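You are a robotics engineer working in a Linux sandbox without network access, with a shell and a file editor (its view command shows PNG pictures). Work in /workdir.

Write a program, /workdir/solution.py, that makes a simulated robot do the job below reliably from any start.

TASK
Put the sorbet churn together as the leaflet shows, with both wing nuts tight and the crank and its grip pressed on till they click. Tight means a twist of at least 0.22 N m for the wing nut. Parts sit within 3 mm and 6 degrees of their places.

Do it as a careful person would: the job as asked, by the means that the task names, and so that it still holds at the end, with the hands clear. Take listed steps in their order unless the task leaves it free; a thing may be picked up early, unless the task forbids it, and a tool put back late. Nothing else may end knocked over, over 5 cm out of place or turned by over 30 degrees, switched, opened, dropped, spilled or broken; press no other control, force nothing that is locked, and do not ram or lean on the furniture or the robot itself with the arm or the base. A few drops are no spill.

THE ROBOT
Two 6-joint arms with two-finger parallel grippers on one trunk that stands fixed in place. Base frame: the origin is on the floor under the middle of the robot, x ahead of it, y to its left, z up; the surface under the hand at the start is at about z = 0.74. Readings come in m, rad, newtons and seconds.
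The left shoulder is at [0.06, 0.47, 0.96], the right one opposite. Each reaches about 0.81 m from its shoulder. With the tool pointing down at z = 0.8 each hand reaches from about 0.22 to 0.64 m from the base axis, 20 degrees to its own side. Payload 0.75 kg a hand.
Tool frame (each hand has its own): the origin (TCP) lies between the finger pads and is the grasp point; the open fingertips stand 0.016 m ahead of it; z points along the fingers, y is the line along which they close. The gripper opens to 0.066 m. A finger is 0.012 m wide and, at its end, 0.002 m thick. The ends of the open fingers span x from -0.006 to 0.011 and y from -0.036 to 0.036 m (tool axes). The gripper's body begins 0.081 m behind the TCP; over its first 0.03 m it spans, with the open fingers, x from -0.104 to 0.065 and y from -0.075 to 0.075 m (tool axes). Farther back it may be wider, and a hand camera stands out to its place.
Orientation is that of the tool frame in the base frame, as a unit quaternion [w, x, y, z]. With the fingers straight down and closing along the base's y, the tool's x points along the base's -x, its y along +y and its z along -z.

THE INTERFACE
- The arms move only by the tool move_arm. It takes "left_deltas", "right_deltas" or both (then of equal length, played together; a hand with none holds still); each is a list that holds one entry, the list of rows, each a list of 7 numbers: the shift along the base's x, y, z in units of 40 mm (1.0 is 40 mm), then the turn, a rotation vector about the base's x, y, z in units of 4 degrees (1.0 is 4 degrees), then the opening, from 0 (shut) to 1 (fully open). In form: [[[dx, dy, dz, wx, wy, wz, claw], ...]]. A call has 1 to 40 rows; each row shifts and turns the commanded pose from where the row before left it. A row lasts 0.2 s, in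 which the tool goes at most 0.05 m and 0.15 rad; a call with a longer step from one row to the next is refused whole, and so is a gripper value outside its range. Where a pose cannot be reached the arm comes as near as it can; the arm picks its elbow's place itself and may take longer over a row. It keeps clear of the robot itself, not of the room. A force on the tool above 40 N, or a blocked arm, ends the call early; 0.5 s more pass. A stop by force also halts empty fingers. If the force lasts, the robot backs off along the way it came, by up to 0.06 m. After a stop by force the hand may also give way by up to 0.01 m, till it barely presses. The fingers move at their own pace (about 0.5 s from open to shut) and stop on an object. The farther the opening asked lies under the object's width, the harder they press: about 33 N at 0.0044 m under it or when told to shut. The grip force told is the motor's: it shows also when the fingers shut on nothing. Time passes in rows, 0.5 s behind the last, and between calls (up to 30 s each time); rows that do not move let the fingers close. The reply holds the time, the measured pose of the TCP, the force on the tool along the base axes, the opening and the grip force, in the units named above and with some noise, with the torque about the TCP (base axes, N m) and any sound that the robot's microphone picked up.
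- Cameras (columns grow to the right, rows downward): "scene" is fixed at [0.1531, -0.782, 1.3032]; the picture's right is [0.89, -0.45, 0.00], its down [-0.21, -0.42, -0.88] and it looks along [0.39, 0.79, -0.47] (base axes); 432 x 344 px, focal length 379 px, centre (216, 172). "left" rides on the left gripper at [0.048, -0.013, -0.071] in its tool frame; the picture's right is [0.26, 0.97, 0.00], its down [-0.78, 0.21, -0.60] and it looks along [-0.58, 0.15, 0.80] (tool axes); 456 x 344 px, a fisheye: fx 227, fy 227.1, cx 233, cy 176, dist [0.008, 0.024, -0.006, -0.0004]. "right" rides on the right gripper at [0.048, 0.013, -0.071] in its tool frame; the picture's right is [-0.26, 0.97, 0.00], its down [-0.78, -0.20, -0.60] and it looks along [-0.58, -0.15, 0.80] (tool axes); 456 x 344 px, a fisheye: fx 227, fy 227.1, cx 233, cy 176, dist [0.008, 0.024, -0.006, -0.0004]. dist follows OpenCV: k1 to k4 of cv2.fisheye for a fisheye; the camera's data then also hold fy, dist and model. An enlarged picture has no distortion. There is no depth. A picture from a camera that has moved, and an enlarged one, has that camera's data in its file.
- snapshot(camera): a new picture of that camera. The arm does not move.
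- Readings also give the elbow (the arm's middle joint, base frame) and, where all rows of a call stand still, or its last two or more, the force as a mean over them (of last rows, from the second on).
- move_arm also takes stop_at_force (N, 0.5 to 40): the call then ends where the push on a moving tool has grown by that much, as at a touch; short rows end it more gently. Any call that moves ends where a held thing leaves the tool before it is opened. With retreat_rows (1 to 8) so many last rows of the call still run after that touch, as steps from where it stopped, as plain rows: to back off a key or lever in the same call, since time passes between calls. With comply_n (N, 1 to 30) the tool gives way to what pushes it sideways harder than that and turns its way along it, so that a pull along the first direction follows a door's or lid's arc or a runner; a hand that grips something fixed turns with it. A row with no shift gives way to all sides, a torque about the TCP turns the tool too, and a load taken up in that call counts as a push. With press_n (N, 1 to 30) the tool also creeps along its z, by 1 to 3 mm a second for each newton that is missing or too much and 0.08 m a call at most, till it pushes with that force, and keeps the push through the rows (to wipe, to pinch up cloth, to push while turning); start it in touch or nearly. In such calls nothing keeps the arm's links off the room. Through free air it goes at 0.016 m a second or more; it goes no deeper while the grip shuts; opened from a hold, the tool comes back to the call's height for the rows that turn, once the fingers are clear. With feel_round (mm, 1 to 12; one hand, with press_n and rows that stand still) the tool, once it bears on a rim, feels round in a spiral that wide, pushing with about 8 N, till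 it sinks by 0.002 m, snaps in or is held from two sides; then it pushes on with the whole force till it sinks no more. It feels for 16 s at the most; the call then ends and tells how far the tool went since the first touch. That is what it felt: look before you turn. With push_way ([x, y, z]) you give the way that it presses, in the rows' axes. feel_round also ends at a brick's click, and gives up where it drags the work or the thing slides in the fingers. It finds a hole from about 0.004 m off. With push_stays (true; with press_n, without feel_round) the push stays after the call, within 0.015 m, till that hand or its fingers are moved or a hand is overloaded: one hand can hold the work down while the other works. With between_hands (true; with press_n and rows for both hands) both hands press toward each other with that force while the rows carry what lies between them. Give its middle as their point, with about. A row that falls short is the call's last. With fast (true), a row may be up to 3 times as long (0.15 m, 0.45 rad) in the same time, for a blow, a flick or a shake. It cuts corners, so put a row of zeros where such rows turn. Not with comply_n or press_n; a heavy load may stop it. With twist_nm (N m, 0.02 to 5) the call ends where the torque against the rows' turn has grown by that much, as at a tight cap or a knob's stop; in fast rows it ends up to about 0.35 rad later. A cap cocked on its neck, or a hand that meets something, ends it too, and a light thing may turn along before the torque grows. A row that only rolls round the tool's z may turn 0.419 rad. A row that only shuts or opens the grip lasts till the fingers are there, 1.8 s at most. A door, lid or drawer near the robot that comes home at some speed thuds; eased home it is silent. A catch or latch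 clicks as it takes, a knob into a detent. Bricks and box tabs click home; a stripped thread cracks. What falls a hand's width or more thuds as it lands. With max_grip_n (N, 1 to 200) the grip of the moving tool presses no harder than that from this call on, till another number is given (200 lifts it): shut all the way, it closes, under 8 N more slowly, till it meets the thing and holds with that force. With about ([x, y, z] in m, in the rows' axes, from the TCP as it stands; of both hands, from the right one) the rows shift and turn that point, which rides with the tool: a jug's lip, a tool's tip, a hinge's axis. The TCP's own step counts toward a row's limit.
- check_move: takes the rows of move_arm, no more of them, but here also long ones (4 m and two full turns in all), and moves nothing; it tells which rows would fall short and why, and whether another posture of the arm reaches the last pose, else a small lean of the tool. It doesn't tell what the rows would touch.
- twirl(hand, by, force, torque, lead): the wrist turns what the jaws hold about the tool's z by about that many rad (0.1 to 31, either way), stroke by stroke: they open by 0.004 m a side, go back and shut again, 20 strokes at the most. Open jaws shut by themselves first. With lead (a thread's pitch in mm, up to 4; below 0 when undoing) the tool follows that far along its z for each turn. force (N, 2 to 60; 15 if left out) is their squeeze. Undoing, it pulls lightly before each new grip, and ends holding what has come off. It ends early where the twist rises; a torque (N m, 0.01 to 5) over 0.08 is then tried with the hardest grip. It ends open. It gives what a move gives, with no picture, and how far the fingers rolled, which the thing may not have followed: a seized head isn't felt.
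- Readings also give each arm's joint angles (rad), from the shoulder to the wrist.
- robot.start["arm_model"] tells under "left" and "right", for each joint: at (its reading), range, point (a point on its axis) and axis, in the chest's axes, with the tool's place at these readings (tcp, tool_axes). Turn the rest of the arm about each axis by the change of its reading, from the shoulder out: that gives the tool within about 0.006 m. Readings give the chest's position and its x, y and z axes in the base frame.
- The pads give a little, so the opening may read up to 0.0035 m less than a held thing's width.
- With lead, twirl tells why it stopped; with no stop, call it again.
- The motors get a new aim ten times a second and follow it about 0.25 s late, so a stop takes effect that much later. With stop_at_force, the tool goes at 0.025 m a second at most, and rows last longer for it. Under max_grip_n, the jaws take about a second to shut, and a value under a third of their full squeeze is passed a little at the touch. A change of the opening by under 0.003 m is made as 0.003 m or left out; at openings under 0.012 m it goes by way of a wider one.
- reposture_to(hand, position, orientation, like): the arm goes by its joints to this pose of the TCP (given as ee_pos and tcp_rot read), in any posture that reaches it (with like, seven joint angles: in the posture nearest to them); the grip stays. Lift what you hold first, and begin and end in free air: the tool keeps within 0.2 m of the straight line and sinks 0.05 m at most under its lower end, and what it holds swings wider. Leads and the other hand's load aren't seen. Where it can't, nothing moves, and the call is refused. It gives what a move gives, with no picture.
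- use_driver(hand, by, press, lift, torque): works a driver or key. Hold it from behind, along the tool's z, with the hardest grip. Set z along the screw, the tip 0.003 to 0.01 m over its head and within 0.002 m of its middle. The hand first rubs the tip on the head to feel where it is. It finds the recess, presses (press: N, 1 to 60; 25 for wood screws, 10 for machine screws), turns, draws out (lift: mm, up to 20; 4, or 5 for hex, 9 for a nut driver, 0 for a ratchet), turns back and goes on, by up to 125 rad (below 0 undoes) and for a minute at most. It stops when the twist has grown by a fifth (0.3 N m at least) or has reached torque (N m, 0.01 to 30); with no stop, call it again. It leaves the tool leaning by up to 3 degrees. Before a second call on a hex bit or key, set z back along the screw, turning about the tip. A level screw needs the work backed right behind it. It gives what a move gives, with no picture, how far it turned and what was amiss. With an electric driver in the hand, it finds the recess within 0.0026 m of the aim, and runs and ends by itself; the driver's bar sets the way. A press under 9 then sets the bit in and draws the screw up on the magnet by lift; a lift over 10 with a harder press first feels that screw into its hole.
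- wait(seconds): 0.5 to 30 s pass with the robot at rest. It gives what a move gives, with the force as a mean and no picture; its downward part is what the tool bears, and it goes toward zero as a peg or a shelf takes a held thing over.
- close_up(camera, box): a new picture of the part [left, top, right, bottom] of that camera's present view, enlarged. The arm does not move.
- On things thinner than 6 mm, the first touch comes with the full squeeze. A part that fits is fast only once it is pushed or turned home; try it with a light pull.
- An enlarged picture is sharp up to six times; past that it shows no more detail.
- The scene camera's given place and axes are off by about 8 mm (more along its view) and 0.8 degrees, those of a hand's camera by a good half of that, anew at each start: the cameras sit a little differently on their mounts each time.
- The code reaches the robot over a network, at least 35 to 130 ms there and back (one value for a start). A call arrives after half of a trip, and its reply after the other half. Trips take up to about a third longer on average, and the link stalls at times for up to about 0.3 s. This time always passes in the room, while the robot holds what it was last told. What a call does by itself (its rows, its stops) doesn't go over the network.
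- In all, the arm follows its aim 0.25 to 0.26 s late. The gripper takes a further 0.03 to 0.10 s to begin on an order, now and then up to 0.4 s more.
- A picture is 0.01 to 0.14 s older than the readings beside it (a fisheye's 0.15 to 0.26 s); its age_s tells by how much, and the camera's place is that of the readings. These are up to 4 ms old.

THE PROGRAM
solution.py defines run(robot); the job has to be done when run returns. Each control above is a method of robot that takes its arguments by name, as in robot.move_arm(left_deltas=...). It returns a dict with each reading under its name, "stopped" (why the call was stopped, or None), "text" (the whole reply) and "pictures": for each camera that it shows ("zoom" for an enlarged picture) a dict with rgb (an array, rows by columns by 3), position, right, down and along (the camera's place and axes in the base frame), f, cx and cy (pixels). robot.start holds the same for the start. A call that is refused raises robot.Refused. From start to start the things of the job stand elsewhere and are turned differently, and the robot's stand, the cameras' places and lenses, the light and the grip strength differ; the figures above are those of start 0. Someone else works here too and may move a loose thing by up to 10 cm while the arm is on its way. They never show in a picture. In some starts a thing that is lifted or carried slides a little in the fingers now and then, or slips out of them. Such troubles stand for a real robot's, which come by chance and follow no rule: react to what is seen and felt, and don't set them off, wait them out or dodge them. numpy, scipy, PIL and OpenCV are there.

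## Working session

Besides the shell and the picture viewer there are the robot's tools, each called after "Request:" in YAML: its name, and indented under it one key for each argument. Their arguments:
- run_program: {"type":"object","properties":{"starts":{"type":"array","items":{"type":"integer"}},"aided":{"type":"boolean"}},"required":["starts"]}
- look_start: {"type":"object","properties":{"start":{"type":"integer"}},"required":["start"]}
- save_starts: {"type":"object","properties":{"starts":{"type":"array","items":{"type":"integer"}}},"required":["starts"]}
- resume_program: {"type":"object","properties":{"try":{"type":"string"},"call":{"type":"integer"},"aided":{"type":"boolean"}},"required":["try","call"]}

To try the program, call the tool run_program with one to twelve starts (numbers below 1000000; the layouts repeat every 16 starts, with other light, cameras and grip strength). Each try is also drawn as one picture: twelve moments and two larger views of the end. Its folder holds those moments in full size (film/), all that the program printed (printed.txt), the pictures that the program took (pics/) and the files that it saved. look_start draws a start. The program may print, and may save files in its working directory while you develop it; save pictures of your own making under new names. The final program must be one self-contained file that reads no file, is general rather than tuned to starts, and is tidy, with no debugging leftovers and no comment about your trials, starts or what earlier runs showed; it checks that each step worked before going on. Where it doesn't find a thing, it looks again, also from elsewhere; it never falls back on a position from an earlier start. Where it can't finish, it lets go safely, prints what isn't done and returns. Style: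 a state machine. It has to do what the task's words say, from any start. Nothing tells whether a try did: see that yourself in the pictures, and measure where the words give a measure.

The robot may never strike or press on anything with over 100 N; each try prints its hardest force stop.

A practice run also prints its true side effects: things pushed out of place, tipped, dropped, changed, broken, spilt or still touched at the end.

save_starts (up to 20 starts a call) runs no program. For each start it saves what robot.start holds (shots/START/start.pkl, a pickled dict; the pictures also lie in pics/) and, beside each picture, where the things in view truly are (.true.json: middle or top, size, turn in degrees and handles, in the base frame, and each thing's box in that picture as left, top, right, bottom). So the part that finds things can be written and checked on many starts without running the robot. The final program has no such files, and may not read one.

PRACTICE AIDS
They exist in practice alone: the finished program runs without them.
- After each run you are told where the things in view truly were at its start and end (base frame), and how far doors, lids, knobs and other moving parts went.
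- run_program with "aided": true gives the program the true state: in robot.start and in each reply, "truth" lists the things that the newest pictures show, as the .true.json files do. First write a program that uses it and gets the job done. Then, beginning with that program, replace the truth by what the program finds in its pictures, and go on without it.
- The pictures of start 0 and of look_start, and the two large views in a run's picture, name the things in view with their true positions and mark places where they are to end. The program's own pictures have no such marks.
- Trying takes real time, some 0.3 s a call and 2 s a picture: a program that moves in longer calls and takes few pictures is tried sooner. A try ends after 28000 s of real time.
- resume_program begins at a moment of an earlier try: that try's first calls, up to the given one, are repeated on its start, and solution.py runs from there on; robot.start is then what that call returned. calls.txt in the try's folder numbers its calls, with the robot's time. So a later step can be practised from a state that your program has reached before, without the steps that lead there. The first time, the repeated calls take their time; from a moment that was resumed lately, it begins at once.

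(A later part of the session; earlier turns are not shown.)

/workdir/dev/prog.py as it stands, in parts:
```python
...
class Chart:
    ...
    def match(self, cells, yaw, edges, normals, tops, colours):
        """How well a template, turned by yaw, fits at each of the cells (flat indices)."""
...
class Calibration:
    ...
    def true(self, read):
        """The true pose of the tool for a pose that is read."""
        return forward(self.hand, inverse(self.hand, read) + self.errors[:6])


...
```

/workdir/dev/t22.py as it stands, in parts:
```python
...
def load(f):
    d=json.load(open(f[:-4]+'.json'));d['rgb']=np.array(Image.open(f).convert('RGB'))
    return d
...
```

```bash
cd /workdir; sed -n 120,284p src/b_shapes.py; sed -n 635,785p runs/045_start50/log.txt | cut -c1-230
```

```text
        near = np.flatnonzero(norm(eye + t[:, None] * d - self.middle) < self.radius + max(grow, 0))
        eye, points = eye[near], points[near]
        for colour, body, *holes in self.solids if len(near) else ():
            a, b = body.span(eye, points, grow, grow)
            a = np.maximum(a, 0)
            for hole in holes:
                into, out = hole.span(eye, points, abs(grow) + 1e-6, 1e-6 - grow)
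                a = np.where((into <= a) & (out > a), out, a)
            hit = (a < b) & (a < first[near])
            first[near[hit]], colours[near[hit]] = a[hit], COLOURS.index(colour)
        return first, colours

    def hides(self, pose, eye, points, grow=-.15 * MM):
        """Which of the points the shape hides from the eye when it stands at pose."""
        back = inv(pose)
        return self.strike(move(back, eye), move(back, points), grow)[0] < 1

    def from_above(self, pose, step):
        """The points where upright rays on a grid meet the shape, and its colours there."""
        points = move(pose, self.points)
        low, high = points.min(0) - MM, points.max(0) + MM
        x, y = np.meshgrid(*[np.arange(low[k] + .6 * step, high[k], step) for k in range(2)])
        top, bottom = (np.c_[x.ravel(), y.ravel(), np.full(x.size, z)] for z in (high[2], low[2]))
        t, colours = self.strike(move(inv(pose), top), move(inv(pose), bottom), 0)
        return (top + t[:, None] * (bottom - top))[t < 1], colours[t < 1]


def tub_shape():
    inside = rod(85.5, 18, 140, rims=(False, False))
    return Shape([('wood', rod(96.3, 0, 140), bore(85.5, 18, 140)),
                  ('wood', rod(97.4, 18.5, 36), inside), ('wood', rod(97.4, 105, 122), inside)]
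                 + [('green', box((k * 97.6, k * 125.1), both(12.8), (100, 170))) for k in both(1)]
                 + [('metal', bore(3.7, 170, 198, k * STUD / MM)) for k in both(1)]
                 + [('wood', box((54.5, 85.5), both(2.9), (18, 120), turn('z', k * np.pi / 2))) for k in range(4)], 2 * MM)


def pack_shape():
    facets = np.linspace(-36.1, 36.1, 9)
    body = hull([p for z in (0, 114.5) for p in ring(81.9, z, facets) + ring(55.3, z, both(36.1))], shift(-CAP))
    body.lines = [(a, b, normals) for a, b, normals in body.lines if min(a[0], b[0]) > .05 or a[1] * b[1] > 0]
    hollow = rod(55.3, 0, 114.5, -CAP / MM, (False, False))
    for z in (0, 114.5):
        arc = np.array(ring(55.3, z, facets)) * MM
        body.lines += [(a, b, SHARP) for a, b in zip(arc, arc[1:])]
    return Shape([('blue', body, hollow), ('pale', rod(10.1, 114.5, 148.2))])


def nut_shape():
    wing = ((6.8, 3.8), (20.5, 9), (20.5, 22), (6.8, 17.3))
    return Shape([('metal', rod(10, 0, 16.2), bore(4.2, 0, 16.2))]
                 + [('metal', hull([(k * x, y, z) for y in both(2.7) for x, z in wing])) for k in both(1)])


def grip_shape():
    head = hull([p for r, z in ((11.8, 27.3), (14.5, 41), (13, 50), (6.9, 55)) for p in ring(r, z, np.arange(7.5, 360, 15))])
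    head.lines = [(a, b, SHARP if np.allclose((a[2], b[2]), 50 * MM) else normals)
                  for a, b, normals in head.lines if max(a[2], b[2]) > 28 * MM]
    return Shape([('wood', rod(11.8, 0, 27.3, rims=(True, False)), rod(4.2, 0, 28, rims=(True, False))), ('wood', head)])


def dasher_shape():
    return Shape([('metal', rod(4.5, 0, 8)), ('metal', rod(6.85, 8, 181)), ('metal', box(both(4.2), both(4.2), (181, 197.5)))]
                 + [('pale', box((k * 29.5, k * 39.5), both(6), (12.5, 106))) for k in both(1)]
                 + [('pale', box(both(29.5), both(3.5), (z - 5.7, z + 5.7))) for z in (21, 60, 99)])


STUD, CAP, PIN, NECK = .112, .068, .072, .168
STUDS = np.outer(both(STUD), (1, 0, 0))
SHAPES = {
    'tub': tub_shape(), 'pack': pack_shape(), 'nut': nut_shape(), 'grip': grip_shape(), 'dasher': dasher_shape(),
    'can': Shape([('metal', rod(45, 0, 128), bore(42.2, 4, 128)), ('metal', bore(9.2, 4, 14), bore(6, 4, 14))]),
    'lid': Shape([('metal', rod(41, 0, 8, rims=(True, False)), rod(7.4, 0, 30, rims=(True, False))),
                  ('metal', rod(47, 8, 12), rod(7.4, 0, 30, rims=(False, False))),
                  ('metal', rod(15, 12, 30), bore(7.4, 0, 30))]),
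    'bridge': Shape([('green', box(both(128), both(18), (0, 12)), rod(11, 0, 12),
                      *[rod(4.5, 0, 12, k * STUD / MM) for k in both(1)])]
                    + [('green', box((k * 34.5, k * 77.5), both(2.8), (12, 17.5))) for k in both(1)]),
    'bush': Shape([('yellow', rod(10, 0, 10, rims=(True, False)), rod(7.3, 0, 22, rims=(True, False))),
                   ('yellow', rod(16, 10, 22), bore(7.3, 0, 22))]),
    'crank': Shape([('red', box(both(12.8), both(12.8), (0, 16.5)), box(both(5), both(5), (0, 16.5))),
                    ('red', box((12.8, 81.5), both(7.8), (0, 8.3))), ('metal', rod(3.85, 8.3, 35, PIN / MM))]),
}


def finger_shape():
    tip, neck, base, root = ([(x, y, z) for x in xs for y in ys] for xs, ys, z in (
        ((-5.2, 6), (1, 3.2), 17), ((-20, 21), (6.5, 22), -38), ((-28, 33), (8, 25), -53), ((-24, 26), (8, 25), -80)))
    return Shape([('dark', hull(tip + neck)), ('dark', hull(neck + base + root))], 7 * MM)


FINGER, OPEN = finger_shape(), .066
BODY = Shape([('dark', box(both(22), both(75), (-105, -78))), ('dark', box((38, 65), both(24), (-90, -64))),
              ('dark', box((-104, 40), both(32), (-235, -84)))], 20 * MM)


def fingers(tool, gap):
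    """The two fingers of a tool as (shape, pose)."""
    return [(FINGER, tool @ np.diag([1., k, 1, 1]) @ shift(y=gap / 2)) for k in both(1)]


# ------------------------------------------------------------------------------------------------------- parts

def lying(shape, down):
    """The pose of a shape that rests, over the origin, on the face of its hull that is nearest to facing down."""
    normals = ConvexHull(shape.points).equations[:, :3]
    normal = normals[(normals @ unit(np.array(down, float))).argmax()]
    pose = frame(Rotation.align_vectors([-UP], [normal])[0].as_matrix())
    points = move(pose, shape.points)
    return shift(*-(points.min(0) + points.max(0))[:2] / 2, -points[:, 2].min()) @ pose


def pinches(point, width, azimuths, leans, reach=6):
    """Grasps as (tool in the part's frame, width) that close level on a point (mm), from above or leaning.

    The point lies `reach` mm ahead of the TCP. At azimuth 0 the fingers close along the part's y.
    """
    return [(frame(p=np.array(point) * MM) @ turn('z', a * DEG) @ turn('y', -lean * DEG) @ DOWN @ shift(z=-reach * MM),
             width * MM) for a in azimuths for lean in leans]


class Kind:
    """What parts of one sort share: shape, turns about z that leave it alike, ways to rest and grasps.

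    Rough grasps serve only to move it over the table, and poor ones only where no other will do. A part that swings
    is left to hang upright in the fingers.
    """

    def __init__(self, name, symmetry, usual, other, grasps, rough=(), poor=(), swings=False):
        self.name, self.shape, self.swings = name, SHAPES[name], swings
        self.alike = turn('z', np.arange(symmetry) * 2 * np.pi / symmetry)
        self.rests = [lying(self.shape, down) for down in usual + other]
        self.usual = self.rests[:len(usual)]
        self.grasps, self.widths = (np.array(column) for column in zip(*grasps, *rough, *poor))
        self.fitting = np.arange(len(self.grasps)) < len(grasps)
        self.poor = np.arange(len(self.grasps)) >= len(grasps) + len(rough)

    def yaws(self, rest):
        """The turns on the table under which a resting part looks different."""
        period = 360 / len(self.alike) if abs(rest[2, 2]) > .99 else 360
        return np.arange(0, period, min(15, .3 / self.shape.radius) if period > 15 else 15) * DEG


FOOT, HEAD, LEANS = (0, 0, -1), (0, 0, 1), range(-35, 56, 5)
KINDS = {kind.name: kind for kind in (
    Kind('tub', 2, [FOOT], [], [(turn('z', a * DEG) @ grasp, width) for a in (-55, -40, -25, -11, 11, 25, 40, 55)
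                                for grasp, width in pinches((0, 91, 130), 11, (0, 180), range(-30, 51, 10), 8)]),
    Kind('can', 24, [FOOT], [(1, 0, 0), HEAD], pinches((0, 43.6, 116), 3, (0, 180), LEANS)),
    Kind('pack', 1, [FOOT], [(1, 0, 0), (-1, 0, 0)], pinches((0, 0, 138), 20.5, range(0, 360, 15), range(-40, 51, 10), 11)),
    Kind('dasher', 2, [(0, 1, 0)], [], pinches((0, 0, NECK / MM), 13, (90,), range(-130, 131, 5), 13.5), swings=True),
    Kind('lid', 24, [FOOT], [HEAD], pinches((0, 0, 22), 30, (0,), LEANS, 9)),
    Kind('bridge', 2, [FOOT], [HEAD, (0, 1, 0)],
         [g for x in (0, -12, -26, 26) for g in pinches((x, 0, 7), 36, (0,), LEANS[:-2], 12)]),
    Kind('bush', 24, [FOOT], [HEAD, (1, 0, -.5)], pinches((0, 0, 17), 32, (0,), LEANS, 12)),
    Kind('nut', 2, [FOOT], [(.4, 1, -.1), HEAD], pinches((0, 0, 11), 20, (0,), (0,), 10),
         pinches((0, 0, 10), 20, (0, -20, 20), LEANS, 10) + pinches((0, 0, 15), 41, (90,), LEANS, 10),
         pinches((0, 0, 10), 20, (-40, 40), LEANS[-4:], 10) + pinches((17.5, 0, 15), 5.4, (0, 180), LEANS[-4:], 13)),
    Kind('crank', 1, [FOOT, (0, 1, 0), (0, -1, 0)], [HEAD], pinches((0, 0, 8), 26, (0, 180), LEANS, 11),
         pinches((PIN / MM, 0, 25), 8, (90, 270), range(-135, 136, 5), 10)
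         + [(shift(z=8.2 * MM) @ turn('x', a * np.pi / 2) @ turn('z', b) @ grasp, width) for a in both(1) for b in (0, np.pi)
            for grasp, width in pinches((0, 0, 0), 16.5, (0,), LEANS, 9)]),
    Kind('grip', 8, [(1, 0, -.05)], [FOOT], pinches((0, 0, 24), 22.5, (0,), range(-90, 91, 5), 9),
         [(shift(z=27.5 * MM) @ turn('x', np.pi / 2) @ turn('z', a) @ grasp, width) for a in (0, np.pi)
          for grasp, width in pinches((0, 0, 0), 55, (0,), range(-20, 25, 5), 11)],
         [(shift(z=20 * MM) @ turn('x', np.pi / 2) @ grasp, width)
          for grasp, width in pinches((0, 0, 0), 23.5, (70, 110, 250, 290), LEANS[-7:], 9)]))}
== recover #337 cpu82
#338 t514 move r  n6 d[ 1.7  1.1 60. ] p[ 456.9 -229.5 1002.2] F[1.0, 0.6, -6.7] T0.04 q-0.07 gap36.7 
     miss[-1.5 -0.8 -0.  -0.   0.1 -0. ] want[ 0.  -1.7 -8. ] got[ 0.  -1.4 -8.4] lead[-0.2 -1.1  0.5]>[-0.2 -1.1 -0.5]
#339 t519 move l  n20 d[-150.   504.2   10.9] p[ 201.6  679.2 1144.6] F[2.6, 5.0, 1.7] T-0.03 q0.02 gap65.9 
#340 t521 move r  n8 d[ 70.3 -67.6 -16.2] p[ 526.8 -298.3  997.9] F[-16.0, -3.5, -2.9] T0.01 q0.39 gap36.7 
#343 t525 move r  n5 d[-47.9  80.9  12. ] p[ 481.6 -216.5 1009.8] F[-10.1, -5.0, -2.9] T-0.03 q0.48 gap36.7 
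#346 t528 move r  n5 d[ 37.1 -31.3 -14.3] p[ 515.5 -245.9  996.6] F[-3.6, -1.0, 1.7] T0.08 q0.65 gap36.7 
  fit303 #348 pack q0.54 n355 d[-1.2  0.7 -0.9 -0.2  0.2 -0.1] sd[0.3 0.3 0.4 0.1 0.2 0.2] at[ 465.5 -212.6  739.1] y-123.5
  fit304 #348 pack q0.05 n497 d[-0.7 -1.3 -0.   0.  -0.   0. ] sd[0.7 0.9 0.7 0.2 0.2 0.8] at[ 445.4 -150.7  755.6] y112.8
  fit305 #348 pack q0.05 n565 d[-5.2 -0.8 -0.2 -0.   0.  -2.9] sd[0.9 0.7 0.7 0.2 0.2 0.5] at[ 499.3 -286.3  755.5] y-70.3
  fit306 #348 pack q0.13 n246 d[-7.2  0.3 -0.   0.   0.   0.9] sd[0.7 0.9 0.7 0.2 0.2 0.6] at[ 412.1 -157.7  763.3] y-3.9
  fit307 #348 pack q0.08 n234 d[-5.1 -0.5 -0.1  0.  -0.  -2.7] sd[0.6 1.  0.7 0.2 0.2 0.7] at[ 550.2 -217.4  763.3] y-149.2
== choose #348 cpu86
== pick pack right cost0.0 lean0/0 [ 328.7 -442.2]->[308.3 -93.4] #348 cpu87
#349 t536 move r  n10 d[-193.6 -195.1  -41.1] p[ 324.4 -440.7  958.3] F[10.1, 1.9, 2.7] T-0.03 q0.02 gap36.7 
  fit308 #351 pack q0.49 n371 d[-0.2 -0.7  1.8 -0.1 -0.2  0.5] sd[0.2 0.2 0.3 0.1 0.1 0.1] at[ 328.5 -442.9  742.4] y119.6
#352 t538 move r  n2 d[  2.1   1.4 -35.8] p[ 325.5 -440.8  927.5] F[0.4, -0.7, 4.6] T-0.01 q0.03 gap36.7 
     miss[ 1.5 -0.3  0.2  0.  -0.4 -0. ] want[0.7 3.3 3.1] got[0.7 3.3 3.2] lead[-0.2 -0.6  0.5]>[0.2 0.6 0.5]
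#353 t539 move r  n2 d[  1.4  -1.8 -16.7] p[ 327.  -441.4  910.1] F[1.4, -0.4, 5.5] T-0.09 q0.02 gap36.7 
     miss[ 0.1  0.1  0.6  0.2 -0.1 -0.3] want[-0.1  1.8  1.8] got[0.  1.9 1.8] lead[0.2 0.6 0.5]>[-0.2  0.6  0.5]
#354 t540 move r  n1 d[ -0.    0.4 -10.3] p[ 328.3 -441.6  900.2] F[1.2, 0.1, 5.7] T0.08 q0.03 gap36.7 
     miss[-1.1  0.2 -0.5  0.3  0.1  0.2] want[-0.1  1.1  1.2] got[0.  1.2 0.9] lead[-0.2  0.6  0.5]>[-0.2  0.6  0.5]
#355 t541 move r  n1 d[-1.2  0.1 -7.4] p[ 326.9 -441.2  892.8] F[0.2, 1.0, 6.0] T0.08 q0.02 gap36.7 
     miss[ 0.3 -0.3 -0.  -0.2  0.1  0. ] want[-0.1  0.8  0.9] got[-0.2  0.6  1. ] lead[-0.2  0.6  0.5]>[-0.2  0.6  0.5]
#356 t542 move r  n1 d[0. 0. 0.] p[ 327.  -441.4  892.3] F[1.8, 0.2, 8.8] T0.03 q0.02 gap20.2 
#357 t544 move r  n6 d[ 5.6  0.5 64.9] p[ 327.1 -441.2  946.3] F[2.2, -0.7, -10.2] T-0.09 q0.02 gap20.2 
     miss[-0.4  0.3  0.9  0.   0.   0.1] want[-0.  -5.8 -6.2] got[-0.  -5.6 -6.1] lead[-0.2  0.6  0.5]>[-0.1 -0.6 -0.5]
  fit309 #359 pack q0.44 n295 d[ 1.7  0.2 -2.1 -0.1  0.2  0.1] sd[0.2 0.2 0.3 0.1 0.1 0.2] at[ 330.8 -442.1  793.9] y119.4
== insert #359 cpu87
#360 t550 move l  n20 d[ 150.8 -505.   -13.2] p[ 352.3  174.7 1130.6] F[-6.2, 3.0, -2.8] T0.09 q-0.55 gap65.9 
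#361 t554 move r  n18 d[-22.9 348.6 105.8] p[ 309.3  -94.9 1053.9] F[-9.9, -13.6, -10.3] T-0.05 q-0.26 gap20.2 
  fit310 #363 whole q0.57 n220 d[ 2.2  0.9  0.1  0.4 -0.6 -0.1] sd[0.4 0.4 0.3 0.2 0.2 0.1] at[378.2 -85.6 740.2] y140.8
  fit311 #365 whole q0.54 n359 d[-0.7  0.   1.2  0.   0.3  0. ] sd[0.3 0.4 0.3 0.1 0.1 0.1] at[375.2 -86.4 741.3] y140.9
  fit312 #365 pack q0.42 n600 d[-2.2 -1.1 -3.6 -1.3  0.6  2.4] sd[0.1 0.3 0.3 0.2 0.1 0.2] at[306.1 -95.4 896.2] y-171.5
#366 t559 move r  n2 d[-5.7 -8.7 12.5] p[ 305.8  -99.8 1057.9] F[11.5, 15.9, 3.9] T0.03 q-0.21 gap20.2 
     miss[ 0.8  0.9 -2.1 -0.2  0.2 -0.1] want[ 0.1 -3.3  4.5] got[ 0.1 -3.7  4.7] lead[ 0.2  1.  -0.5]>[ 0.2 -0.9  0.4]
#367 t559 move r  n1 d[  4.1   4.4 -10.5] p[ 306.   -98.7 1054.7] F[-8.7, -12.4, -9.5] T-0.01 q-0.21 gap20.2 
     miss[ 0.6 -0.2  1.1  0.   0.1 -0.1] want[-0.   0.4 -0.2] got[0.1 0.3 0.2] lead[ 0.2 -0.9  0.4]>[-0.1  0.9  0.5]
  fit313 #369 whole q0.52 n262 d[ 1.6  0.5  0.3  0.3 -0.2  0. ] sd[0.4 0.4 0.3 0.2 0.2 0.1] at[377.6 -86.  740.4] y140.9
  fit314 #370 whole q0.54 n345 d[-0.9  0.4  1.2  0.1  0.4  0. ] sd[0.3 0.4 0.3 0.1 0.1 0.1] at[375.1 -86.  741.4] y140.9
  fit315 #370 pack q0.40 n599 d[-0.2 -0.3 -0.6  0.1 -0.2  0.1] sd[0.1 0.3 0.3 0.2 0.1 0.2] at[307.8 -93.5 896.5] y-173.9
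#371 t562 move r  n1 d[ 1.7 -0.2 -3.3] p[ 307.1  -98.2 1053.1] F[-5.9, -5.7, -3.4] T0.02 q-0.21 gap20.2 
     miss[ 0.4 -0.2 -1.7 -0.1  0.2 -0.1] want[-0.3  0.3  0.2] got[-0.2  0.2  0. ] lead[-0.1  0.9  0.5]>[-0.2  0.9  0.5]
#372 t563 move r  n2 d[  0.1  -0.6 -21.7] p[ 308.5  -97.9 1032.2] F[3.0, 5.0, 2.7] T-0.01 q-0.21 gap20.2 
     miss[-0.9 -0.4 -0.7 -0.3 -0.1  0.2] want[-0.1  0.   4.1] got[-0.3  0.   3.9] lead[-0.2  0.9  0.5]>[-0.2  0.9  0.5]
#373 t564 move r  n2 d[ -3.1   0.6 -20. ] p[ 307.1  -98.3 1012.8] F[1.4, 2.3, 2.3] T-0.04 q-0.21 gap20.2 
     miss[ 0.5  0.  -0.4  0.2  0.2 -0. ] want[0.2 0.1 3.6] got[0.4 0.1 3.6] lead[-0.2  0.9  0.5]>[0.2 0.9 0.5]
#374 t566 move r  n5 d[  2.2  -2.  -41.3] p[ 307.3 -100.7  974.2] F[0.8, 1.8, 3.8] T0.02 q-0.22 gap20.2 
     miss[ 0.5  2.5 -2.8 -0.2 -0.1 -0.3] want[-0.2  1.2  6.2] got[-0.4  0.5  6.7] lead[0.2 0.9 0.5]>[-0.2  0.9  0.5]
#375 t568 move r  n5 d[ -1.7   3.2 -37.7] p[307.1 -98.4 937.1] F[0.6, 1.1, 2.5] T-0.01 q-0.21 gap20.2 
     miss[ 0.9  0.3 -0.6  0.1  0.   0.2] want[0.2 2.4 3.9] got[0.3 2.2 3.9] lead[-0.2  0.9  0.5]>[0.2 0.9 0.5]
#376 t568 move r  n1 d[  2.9  -1.2 -11.6] p[306.7 -99.1 923.5] F[1.9, 3.1, 1.6] T0.0 q-0.21 gap20.2 
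     miss[1.4 1.  2.  0.1 0.  0. ] want[-0.1  0.8  1.1] got[-0.   0.7  1.7] lead[0.2 0.9 0.5]>[-0.2  0.9  0.5]
#377 t569 move r  n1 d[ 2.   1.8 -2.6] p[307.3 -99.5 918.7] F[-5.7, -7.6, -1.1] T0.02 q-0.22 gap20.2 
     miss[ 0.9  1.5  1.3  0.2 -0.2 -0.1] want[-0.1  0.5 -0. ] got[-0.1  0.4  0.3] lead[-0.2  0.9  0.5]>[-0.2  0.9  0.5]
  fit316 #379 whole q0.47 n258 d[ 0.1  0.8 -0.1  0.4  0.1  0.3] sd[0.4 0.3 0.2 0.1 0.2 0.1] at[376.1 -85.7 740.1] y141.2
  fit317 #380 whole q0.52 n374 d[-0.5  0.8  1.2  0.1  0.3  0.2] sd[0.2 0.3 0.3 0.1 0.1 0.1] at[375.4 -85.7 741.4] y141.1
  fit318 #380 pack q0.37 n283 d[ 1.8 -1.8 -0.3 -0.3 -0.2 -1.4] sd[0.5 0.5 0.2 0.2 0.2 0.2] at[308.7 -97.3 760.1] y-175.4
#381 t572 move r  n1 d[0.1 8.4 6.3] p[309.4 -92.8 922.9] F[-9.0, -11.9, -3.2] T-0.05 q-0.23 gap20.4 
     miss[-2.3 -4.2 -2.5 -0.7  0.3  0.5] want[ 0.1  0.  -0.3] got[ 0.1  0.2 -1.2] lead[-0.2  0.9  0.5]>[ 0.2  0.9 -0.4]
#382 t573 move r  n1 d[-3.8 -7.4  1. ] p[307.6 -94.8 919.9] F[6.2, 9.6, -2.9] T-0.04 q-0.25 gap20.2 
     miss[-0.6 -2.1  0.4 -0.2 -0.  -0.4] want[ 0.  -0.2  0.9] got[0.  0.1 0.4] lead[ 0.2  0.9 -0.4]>[ 0.2 -0.3  0.4]
#383 t574 move r  n1 d[ 0.3 -2.5  5.1] p[306.6 -97.9 920.5] F[10.0, 14.4, -4.2] T-0.05 q-0.24 gap20.2 
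     miss[ 0.4  1.  -0.2 -0.1  0.2 -0.3] want[-0.  -0.3  0.4] got[-0.  -0.6  0.8] lead[ 0.2 -0.3  0.4]>[ 0.  -0.9  0.4]
== let_go #383 cpu90
#384 t575 move r  n1 d[0. 0. 0.] p[307.4 -98.5 923.2] F[7.7, 10.6, -2.4] T-0.03 q-0.24 gap36.1 
#385 t577 move r  n6 d[ 0.8  1.6 59. ] p[308.1 -97.7 980. ] F[1.2, 1.0, -7.4] T-0.01 q-0.23 gap36.1 
     miss[-1.1 -0.9 -1.8 -0.1 -0.   0.3] want[ 0.  -2.8 -6.7] got[-0.1 -2.6 -7.3] lead[ 0.  -0.9  0.4]>[ 0.1 -0.9 -0.4]
#386 t578 move r  n1 d[0. 0. 0.] p[308.2 -97.6 980.7] F[3.4, 4.5, -4.2] T0.04 q-0.23 gap65.9 
== check #386 cpu90
  fit319 #388 whole q0.54 n384 d[0.4 0.9 0.2 0.4 0.1 0. ] sd[0.3 0.3 0.2 0.1 0.1 0.1] at[376.4 -85.6 740.3] y140.9
  fit320 #389 whole q0.52 n385 d[-0.1  0.9  1.3  0.1  0.2  0.2] sd[0.2 0.3 0.3 0.1 0.1 0.1] at[375.8 -85.6 741.5] y141.1
  fit321 #389 pack q0.42 n352 d[ 1.2 -4.3 -4.9 -0.3 -0.5  1.5] sd[0.4 0.4 0.2 0.2 0.2 0.2] at[309.6 -98.6 757. ] y-172.3
  fit322 #389 pack q0.42 n355 d[ 1.1 -5.2 -1.2 -0.3 -0.6  1.2] sd[0.4 0.4 0.2 0.2 0.2 0.2] at[309.4 -98.7 757. ] y-172.6
  CHECK pack miss[ 1.3 -5.1 -1.2 -0.3 -0.7  1.8] mid[313.4 -97.6 831.2] tub[376.  -86.5] y140.9 truth[('pack', [0.314, -0.098, 0.832], -82.0, 0)][('tub', [0.377, -0.086, 0.839], -39.0, 0)]
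  TROUBLE check the pack is beside its place
== recover #389 cpu91
== choose #389 cpu91
== pick pack right cost0.0 lean1/0 [309.6 -98.6]->[308.3 -93.4] #389 cpu91
#390 t586 move l  n20 d[-154.6  505.3   10.6] p[ 198.6  679.2 1143.2] F[3.0, 5.4, 3.0] T-0.02 q0.02 gap65.9 
#391 t587 move r  n2 d[ -4.3  -1.8 -36. ] p[303.9 -98.6 959.6] F[1.2, 1.3, 5.9] T0.0 q-0.01 gap35.9 
  fit323 #393 pack q0.50 n233 d[-0.8  0.4  1.9  0.3  0.2  0.2] sd[0.5 0.5 0.4 0.2 0.2 0.2] at[308.8 -98.1 758.9] y-172.2
#394 t589 move r  n1 d[  4.4  -1.1 -13.4] p[307.5 -98.8 945.4] F[1.5, 2.3, 4.6] T0.02 q-0.02 gap35.9 
     miss[-0.9  0.4  0.3  0.1  0.1  0.2] want[-0.7  0.5  2. ] got[-0.8  0.5  2. ] lead[0.2 0.9 0.4]>[-0.2  0.9  0.4]
#395 t590 move r  n2 d[ -2.5   1.2 -16.6] p[306.7 -98.3 930.2] F[1.4, 1.2, 4.7] T0.02 q-0.03 gap35.9 
     miss[-0.  -0.  -1.4  0.1 -0.2 -0.2] want[0.1 0.9 1.9] got[0.  1.  1.5] lead[-0.2  0.9  0.4]>[0.1 0.9 0.4]
#396 t591 move r  n1 d[ -0.1  -0.3 -12.4] p[306.  -98.8 917.2] F[0.3, 2.1, 4.4] T0.02 q-0.03 gap35.9 
     miss[ 0.8  0.5  0.6 -0.1 -0.1 -0.3] want[0.1 0.6 1.5] got[0.  0.5 1.8] lead[0.1 0.9 0.4]>[0.2 0.9 0.4]
#397 t592 move r  n1 d[ 0.7  0.4 -6.4] p[306.7 -98.4 911.3] F[1.1, 2.1, 5.2] T-0.02 q-0.02 gap35.9 
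     miss[ 0.1  0.1 -0.5  0.1  0.   0.4] want[0.  0.6 0.3] got[0.  0.6 0.3] lead[0.2 0.9 0.4]>[0.2 0.9 0.4]
#398 t593 move r  n1 d[0. 0. 0.] p[306.8 -98.3 911.1] F[1.1, 0.5, 8.3] T0.03 q-0.02 gap20.4 
#399 t596 move r  n12 d[  1.1   2.3 157.7] p[ 308.6  -96.3 1060.2] F[-7.6, -12.5, -9.9] T-0.04 q-0.02 gap20.4 
     miss[-2.5 -2.5 -3.2 -0.6  0.5 -0.1] want[ -0.   -4.2 -22. ] got[ -0.   -4.  -22.9] lead[0.2 0.9 0.4]>[ 0.2 -0.1 -0.4]
  fit324 #401 pack q0.45 n338 d[-1.2  1.2 -1.3  0.1  0.5  1.9] sd[0.1 0.2 0.3 0.1 0.1 0.2] at[311.5 -93.1 907. ] y-170.5
== insert #401 cpu92
#402 t602 move l  n20 d[ 153.8 -505.   -11.7] p[ 349.7  174.7 1128.4] F[-7.3, 4.3, -3.5] T-0.21 q-0.55 gap65.9 
#403 t603 move r  n1 d[-1.3  3.  -6.1] p[ 308.3  -94.4 1056.4] F[-9.4, -14.4, -9.4] T-0.04 q0.04 gap20.4 
  fit325 #405 whole q0.53 n226 d[ 1.7  0.6  0.5  0.2 -0.3 -0.1] sd[0.3 0.5 0.3 0.2 0.2 0.1] at[377.6 -85.9 740.7] y140.8
  fit326 #407 whole q0.54 n354 d[-1.   0.5  0.6  0.1  0.4 -0. ] sd[0.3 0.4 0.3 0.1 0.1 0.1] at[374.9 -85.9 740.8] y140.9
  fit327 #407 pack q0.42 n596 d[-1.5 -0.1 -0.2 -0.7  0.  -0.3] sd[0.1 0.3 0.3 0.2 0.1 0.2] at[307.2 -94.7 903. ] y-174.2
#408 t607 move r  n1 d[-0.4 -7.8  5.7] p[ 306.7  -96.5 1053.7] F[10.8, 17.0, 3.6] T-0.02 q0.05 gap20.4 
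     miss[ 1.3  0.  -2.1  0.   0.1  0.3] want[-0.2 -1.6  3.4] got[-0.1 -1.8  3.2] lead[ 0.2  0.9 -0.4]>[-0.2 -0.9  0.4]
#409 t608 move r  n1 d[ 1.8  0.8 -7.1] p[ 308.   -96.2 1051.9] F[7.5, 10.3, 4.3] T0.0 q0.04 gap20.4 
     miss[-0.  -0.3 -0.3 -0.3  0.  -0.2] want[-0.2  0.2  0.2] got[-0.2 -0.   0.4] lead[-0.2 -0.9  0.4]>[-0.2 -0.1  0.4]
  fit328 #411 whole q0.50 n232 d[ 1.1  1.2  0.3  0.5 -0.1  0. ] sd[0.3 0.5 0.3 0.2 0.2 0.1] at[377.  -85.2 740.5] y140.9
  fit329 #412 whole q0.54 n352 d[-1.6  1.2  0.1  0.2  0.4 -0. ] sd[0.3 0.4 0.3 0.1 0.1 0.1] at[374.4 -85.3 740.3] y140.8
  fit330 #412 pack q0.40 n578 d[ 0.1  0.1  0.1 -0.2 -0.1 -0.3] sd[0.1 0.3 0.3 0.2 0.1 0.2] at[308.5 -92.3 898.6] y-174.2
#413 t611 move r  n1 d[ 0.  -0.9 -4.3] p[ 307.5  -97.5 1044.2] F[10.1, 14.2, 3.6] T0.01 q0.03 gap20.4 
     miss[ 0.7  0.5  2.3  0.2 -0.1  0. ] want[-0.1 -0.   1.1] got[-0.  -0.1  1.5] lead[-0.2 -0.1  0.4]>[-0.2 -0.2  0.4]
#414 t612 move r  n1 d[1.9 2.2 6. ] p[ 308.9  -97.5 1048.9] F[-4.2, -4.3, -8.9] T0.0 q0.03 gap20.4 
     miss[-0.7  0.5 -2.4  0.   0.1  0.2] want[-0.1  0.  -0.5] got[-0.1  0.  -0.9] lead[-0.2 -0.2  0.4]>[-0.1 -0.1 -0.3]
#415 t612 move r  n1 d[-3.6  0.7 -5.8] p[ 308.4  -96.7 1045.4] F[8.9, 12.5, 3.3] T-0.03 q0.03 gap20.4 
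     miss[-0.2 -0.3  1.1 -0.2 -0.  -0.1] want[ 0.1 -0.   0.5] got[ 0.  -0.   0.7] lead[-0.1 -0.1 -0.3]>[ 0.2 -0.1  0.3]
#416 t613 move r  n2 d[  0.4  -0.8 -18. ] p[ 307.6  -97.4 1027.7] F[8.1, 12.7, 2.0] T0.01 q0.03 gap20.4 
     miss[ 0.6  0.5 -1.2  0.1 -0.3 -0.1] want[ 0.1 -0.   3.7] got[ 0.  -0.   3.4] lead[ 0.2 -0.1  0.3]>[ 0.2 -0.2  0.3]
#417 t614 move r  n2 d[  1.    1.  -26.3] p[ 308.6  -97.3 1008.7] F[3.7, 4.1, 2.9] T0.0 q0.03 gap20.4 
     miss[-0.3  0.4 -1.2  0.   0.3 -0.2] want[0.1 0.2 3.6] got[0.1 0.  3.6] lead[ 0.2 -0.2  0.3]>[0.1 0.8 0.3]
#418 t616 move r  n5 d[  0.5  -0.7 -42.9] p[307.3 -98.2 968.6] F[0.9, 1.3, 2.9] T0.07 q0.04 gap20.4 
     miss[ 1.2  1.5 -2.1 -0.1  0.2  0.4] want[-0.1  1.4  6.1] got[0.  0.8 6.5] lead[0.1 0.8 0.3]>[-0.2  0.9  0.3]
#419 t618 move r  n5 d[  1.1   0.9 -37.1] p[307.  -98.  930.3] F[0.6, 2.2, 3.4] T0.03 q0.03 gap20.4 
     miss[ 1.7  1.4  1.3 -0.2 -0.1 -0. ] want[-0.1  2.3  3.8] got[-0.1  1.9  4.7] lead[-0.2  0.9  0.3]>[-0.2  0.9  0.3]
#420 t619 move r  n1 d[ 2.3  0.8 -9.8] p[309.5 -97.9 920.3] F[1.4, 1.1, 3.3] T0.01 q0.02 gap20.4 
     miss[-0.7  1.3  0.3  0.1  0.1 -0.1] want[0.  1.1 0.3] got[-0.1  1.   0.5] lead[-0.2  0.9  0.3]>[-0.1  0.9  0.3]
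#421 t620 move r  n1 d[-2.9  2.7 -5.2] p[308.3 -96.  914.1] F[0.5, -1.0, 1.8] T0.03 q0.04 gap20.4 
     miss[ 0.5 -0.6  1.   0.4 -0.   0.2] want[0.1 0.5 0.4] got[0.3 0.8 0.1] lead[-0.1  0.9  0.3]>[0.1 0.9 0.3]
  fit331 #423 whole q0.45 n224 d[ 0.8  0.9 -0.2  0.3 -0.1  0.2] sd[0.5 0.4 0.2 0.2 0.2 0.2] at[376.8 -85.6 740. ] y141.1
  fit332 #424 whole q0.51 n386 d[-2.4  2.1 -0.3  0.2  0.5  0.1] sd[0.2 0.3 0.3 0.1 0.1 0.1] at[373.6 -84.3 739.8] y141.0
  fit333 #424 pack q0.40 n276 d[ 1.2 -1.9 -0.2 -0.2 -0.1 -0.7] sd[0.5 0.5 0.2 0.2 0.2 0.2] at[308.9 -95.8 760.5] y-175.0
#425 t623 move r  n1 d[ 2.1  0.4 12.3] p[307.1 -95.1 913.2] F[8.3, 12.0, -4.9] T0.04 q0.02 gap20.4 
     miss[ 0.7 -0.1  2.1  0.1 -0.2  0.1] want[-0.1 -0.3  0.3] got[-0.  -0.1  0.3] lead[0.1 0.9 0.3]>[-0.2 -0.7  0.3]
#426 t624 move r  n1 d[2.  0.6 5.7] p[307.8 -95.1 916.4] F[1.5, 2.1, -9.3] T-0.04 q0.01 gap20.4 
     miss[ 0.  -0.2 -1.1 -0.4 -0.1  0. ] want[-0.  -0.2 -0.1] got[-0.1 -0.4  0. ] lead[-0.2 -0.7  0.3]>[-0.1 -1.  -0.2]
#427 t624 move r  n1 d[-0.8  0.3 -7.1] p[308.7 -95.4 916.4] F[0.4, 0.5, -3.9] T-0.01 q0.01 gap20.4 
     miss[-0.9  0.1 -1.1 -0.2  0.3 -0.1] want[ 0.1  0.2 -0.1] got[ 0.1  0.  -0. ] lead[-0.1 -1.  -0.2]>[ 0.2  0.1 -0.3]
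#428 t625 move r  n1 d[-1.6 -0.1 -6.9] p[308.4 -95.4 915.6] F[-4.2, -7.8, -2.4] T0.0 q0.02 gap20.4 
     miss[-0.6  0.1 -0.3  0.1  0.2  0. ] want[ 0.   0.2 -0.1] got[ 0.1  0.2 -0.2] lead[ 0.2  0.1 -0.3]>[ 0.1  1.  -0.3]
== let_go #428 cpu94
#429 t626 move r  n1 d[0. 0. 0.] p[308.4 -95.  916.1] F[-6.8, -10.2, -2.2] T-0.04 q0.02 gap36.3 
#430 t628 move r  n6 d[-0.1  0.  70.1] p[309.4 -93.9 974.7] F[1.6, 1.9, -7.1] T0.02 q0.02 gap36.3 
     miss[-1.4 -1.2 -3.6 -0.5  0.3 -0. ] want[-0.  -2.9 -6.4] got[-0.1 -3.1 -6.9] lead[ 0.1  1.  -0.3]>[ 0.2 -1.  -0.3]
#431 t629 move r  n1 d[0. 0. 0.] p[309.3 -93.9 975.4] F[2.3, 4.0, -5.8] T0.02 q0.02 gap65.9 
== check #431 cpu94
  fit334 #433 whole q0.54 n265 d[ 0.9  0.   0.4  0.1 -0.  -0. ] sd[0.5 0.5 0.3 0.2 0.2 0.2] at[376.8 -86.4 740.5] y140.9
  fit335 #434 whole q0.53 n400 d[-2.3  2.6 -0.4  0.3  0.4  0.2] sd[0.2 0.3 0.3 0.1 0.1 0.1] at[373.7 -83.9 739.7] y141.1
  fit336 #434 pack q0.46 n295 d[ 1.   3.6 -4.2 -0.3  0.1 -1. ] sd[0.5 0.5 0.3 0.2 0.2 0.3] at[310.4 -90.3 757.7] y-175.1
  fit337 #434 pack q0.46 n289 d[ 1.8  3.3 -0.5 -0.4  0.1 -0.9] sd[0.5 0.5 0.3 0.2 0.2 0.3] at[310.1 -90.2 757.7] y-175.0
  CHECK pack miss[ 1.8  3.3 -0.5 -0.4  0.1 -0.9] mid[314.9 -89.3 831.7] tub[376.  -86.5] y140.9 truth[('pack', [0.317, -0.09, 0.832], -85.0, 0)][('tub', [0.377, -0.086, 0.839], -39.0, 0)]
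  TROUBLE check the pack is beside its place
== recover #434 cpu95
== choose #434 cpu95
== pick pack right cost0.0 lean0/0 [310.1 -90.2]->[308.3 -93.4] #434 cpu95
```

```bash
cd /workdir; cat > dev/packs.py <<'E'
import re,glob,sys,numpy as np
rows=[]
for f in sorted(glob.glob('runs/04[45]_start*/log.txt') if len(sys.argv)<2 else glob.glob(f'runs/{sys.argv[1]}_start*/log.txt')):
    L=open(f).read().split('\n')
    for i,l in enumerate(L):
        m=re.match(r"  CHECK (pack|can) miss\[(.*?)\] mid\[(.*?)\] tub\[(.*?)\] y(\S+) truth(\[.*?\)\])(\[.*\])",l)
        if not m: continue
        miss,mid,tub=[np.array(m[k].split(),float) for k in(2,3,4)]
        t,tt=eval(m[6]),eval(m[7])
        if not tt: continue
        d=(np.array(t[0][1])-tt[0][1])[:2]*1e3;ty=tt[0][2]
        if m[1]=='can':
            print(f[5:16],'can  est',miss[:2],'true',d);continue
        a=np.degrees(np.arctan2(d[1],d[0]));k=round((a-ty-45)/90);s=np.radians(ty+45+90*k)
        R=np.array([[np.cos(s),np.sin(s)],[-np.sin(s),np.cos(s)]])
        tr=R@d-(63.3,0);es=R@(mid[:2]-tub)-(63.3,0);ms=R@miss[:2]
        ok='TROUBLE' not in L[i+1]
        rows.append((*tr,*es,*ms,ok,miss[5],(t[0][2]-90-np.degrees(s)+180)%360-180))
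r=np.array(rows);np.set_printoptions(precision=1,suppress=True,linewidth=200)
ok=r[:,6]>0
print(len(r),ok.sum())
print('true mean',r[:,:2].mean(0),'sd',r[:,:2].std(0));print('est(mid)-true',(r[:,2:4]-r[:,:2]).mean(0),(r[:,2:4]-r[:,:2]).std(0))
print('miss-true',(r[:,4:6]-r[:,:2]).mean(0),(r[:,4:6]-r[:,:2]).std(0))
n=np.hypot(*r[ok,:2].T);print(np.sort(n));print(r[ok][n>2.6]);print('yaw',r[ok,7].std(),r[ok,8].std(),abs(r[ok,8]).max())
E
python3 dev/packs.py
```

```text
044_start32 can  est [-0.1 -0.5] true [-1. -1.]
044_start33 can  est [-0.3  0.8] true [-1.  0.]
044_start34 can  est [-0.1  0.7] true [0. 1.]
044_start36 can  est [0.6 0.7] true [1. 0.]
044_start37 can  est [0.2 0.7] true [0. 1.]
044_start38 can  est [ 0.  -0.4] true [0. 0.]
044_start39 can  est [0. 0.] true [0. 0.]
044_start40 can  est [-0.3  0.2] true [0. 0.]
044_start44 can  est [0.5 0.7] true [0. 1.]
044_start45 can  est [ 0.3 -0.1] true [0. 0.]
044_start46 can  est [ 0.1 -0.1] true [0. 0.]
044_start47 can  est [-0.8  0.2] true [-1.  1.]
045_start35 can  est [-0.4 -0. ] true [0. 0.]
045_start41 can  est [0.8 0.5] true [1. 1.]
045_start42 can  est [-0.2  0.1] true [0. 0.]
045_start43 can  est [-0.5 -0.2] true [0. 0.]
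045_start48 can  est [-0.3  0.1] true [-1. -1.]
045_start49 can  est [ 0.6 -0.8] true [ 0. -1.]
045_start50 can  est [-0.3 -0.3] true [ 0. -1.]
045_start53 can  est [0.3 0.9] true [1. 0.]
045_start60 can  est [-0.4 -0.5] true [-1. -1.]
045_start61 can  est [-0.8  0.5] true [-1.  0.]
045_start62 can  est [0.1 0.4] true [0. 1.]
045_start63 can  est [-0.7  0.1] true [-1.  0.]
128 96
true mean [-1.3 -0.2] sd [1.5 1.6]
est(mid)-true [ 0.8 -0.2] [0.7 0.8]
miss-true [0.8 0.1] [0.8 0.8]
[0.3 0.3 0.3 0.4 0.4 0.4 0.4 0.4 0.4 0.4 0.5 0.6 0.6 0.7 0.7 0.8 0.8 0.9 1.  1.  1.  1.  1.1 1.1 1.1 1.1 1.1 1.1 1.2 1.2 1.2 1.2 1.3 1.3 1.3 1.3 1.3 1.3 1.3 1.3 1.3 1.4 1.4 1.5 1.5 1.5 1.6 1.6 1.6
 1.6 1.6 1.7 1.8 1.8 1.8 1.8 1.9 2.  2.  2.  2.  2.  2.  2.  2.1 2.2 2.3 2.3 2.3 2.3 2.4 2.4 2.5 2.5 2.5 2.5 2.5 2.6 2.6 2.6 2.6 2.7 2.8 2.8 2.8 3.1 3.1 3.4 3.4 3.5 3.5 3.5 3.6 3.9 4.1 4.3]
[[-3.1 -1.9 -2.  -2.2 -1.6 -1.   1.  -0.6  0. ]
 [-3.9 -1.3 -1.7 -0.2 -1.4 -0.8  1.  -0.6  0. ]
 [-2.4  2.5 -0.8  1.7 -0.9  1.7  1.   0.6  0. ]
 [-3.2  0.9 -1.3  0.2 -1.2 -0.1  1.  -0.5  0. ]
 [-4.1 -1.2 -2.5 -1.4 -2.1 -0.4  1.  -1.  -1. ]
 [ 0.8 -2.7  1.1 -2.2  1.  -1.1  1.   1.2  1. ]
 [-3.9 -0.2 -2.6  0.  -2.3  0.4  1.  -0.8 -1. ]
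 [-2.   1.7 -1.6  0.6 -1.1  0.8  1.   0.   1. ]
 [-3.3  1.  -1.5 -0.  -0.6  0.5  1.  -0.1  0. ]
 [-1.2 -2.5 -0.7 -2.9 -1.  -1.8  1.  -0.4  0. ]
 [-2.3 -2.1 -1.6 -1.7 -1.4 -1.5  1.  -1.   0. ]
 [-3.2  1.2 -2.   0.8 -1.5  0.4  1.  -0.6  0. ]
 [-3.1  0.2 -1.4 -1.3 -0.8 -1.8  1.  -0.7  1. ]
 [-2.1  1.8 -0.1  1.1  0.2  0.9  1.  -0.1  1. ]
 [-1.4 -3.2 -0.5 -1.9 -0.5 -1.6  1.   0.2  1. ]]
yaw 0.8629502649181019 0.9646530752325186 5.0
```

```bash
cd /workdir; ls shots/0 shots/0/pics; python3 -c "
import json
d=json.load(open('shots/0/pics/000_scene.true.json'))
for t in (d if isinstance(d,list) else d.get('things',d)): print(t)
" | cut -c1-330
```

```text
shots/0:
pics
start.pkl

shots/0/pics:
000_left.json
000_left.png
000_left.true.json
000_right.json
000_right.png
000_right.true.json
000_scene.json
000_scene.png
000_scene.true.json
{'name': 'churn tub', 'centre': [0.607, 0.059, 0.839], 'size': [0.252, 0.194, 0.198], 'yaw': -90.0, 'tilt': 0, 'foot_top_z': [0.74, 0.938], 'box': [190, 113, 261, 207]}
{'name': 'churn can', 'centre': [0.417, -0.118, 0.804], 'size': [0.09, 0.09, 0.128], 'yaw': -3.0, 'tilt': 0, 'foot_top_z': [0.74, 0.868], 'box': [166, 186, 207, 253]}
{'name': 'cold pack', 'centre': [0.686, -0.181, 0.814], 'size': [0.099, 0.037, 0.148], 'yaw': 107.0, 'tilt': 0, 'foot_top_z': [0.74, 0.888], 'box': [282, 172, 319, 234]}
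{'name': 'cold pack', 'centre': [0.411, 0.018, 0.814], 'size': [0.099, 0.037, 0.148], 'yaw': -108.0, 'tilt': 0, 'foot_top_z': [0.74, 0.888], 'box': [156, 162, 172, 223]}
{'name': 'cold pack', 'centre': [0.439, -0.211, 0.814], 'size': [0.099, 0.037, 0.148], 'yaw': 5.0, 'tilt': 0, 'foot_top_z': [0.74, 0.888], 'box': [194, 205, 234, 271]}
{'name': 'cold pack', 'centre': [0.42, 0.164, 0.814], 'size': [0.099, 0.037, 0.148], 'yaw': -138.0, 'tilt': 0, 'foot_top_z': [0.74, 0.888], 'box': [139, 140, 162, 194]}
{'name': 'dasher', 'centre': [0.588, 0.401, 0.747], 'size': [0.079, 0.014, 0.198], 'yaw': -90.0, 'tilt': 90, 'foot_top_z': [0.74, 0.754], 'box': [159, 136, 196, 151]}
{'name': 'can lid', 'centre': [0.563, -0.135, 0.755], 'size': [0.094, 0.094, 0.03], 'yaw': -84.0, 'tilt': 0, 'foot_top_z': [0.74, 0.77], 'box': [233, 214, 265, 239]}
{'name': 'churn bridge', 'centre': [0.532, 0.281, 0.749], 'size': [0.256, 0.036, 0.018], 'yaw': -178.0, 'tilt': 0, 'foot_top_z': [0.74, 0.758], 'box': [135, 154, 191, 174]}
{'name': 'brass bush', 'centre': [0.583, -0.392, 0.751], 'size': [0.032, 0.03, 0.022], 'yaw': -132.0, 'tilt': 0, 'foot_top_z': [0.74, 0.762], 'box': [311, 283, 329, 301]}
{'name': 'wing nut', 'centre': [0.672, -0.357, 0.751], 'size': [0.042, 0.02, 0.022], 'yaw': -75.0, 'tilt': 0, 'foot_top_z': [0.74, 0.762], 'box': [333, 259, 352, 275]}
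{'name': 'wing nut', 'centre': [0.379, -0.322, 0.751], 'size': [0.042, 0.02, 0.022], 'yaw': 75.0, 'tilt': 0, 'foot_top_z': [0.74, 0.762], 'box': [206, 291, 216, 313]}
{'name': 'crank', 'centre': [0.584, -0.261, 0.751], 'size': [0.026, 0.095, 0.036], 'yaw': -126.0, 'tilt': 90, 'foot_top_z': [0.735, 0.768], 'box': [272, 235, 291, 272]}
{'name': 'crank grip', 'centre': [0.472, -0.304, 0.754], 'size': [0.029, 0.029, 0.055], 'yaw': -129.0, 'tilt': 86, 'foot_top_z': [0.737, 0.77], 'box': [240, 268, 256, 295]}
```

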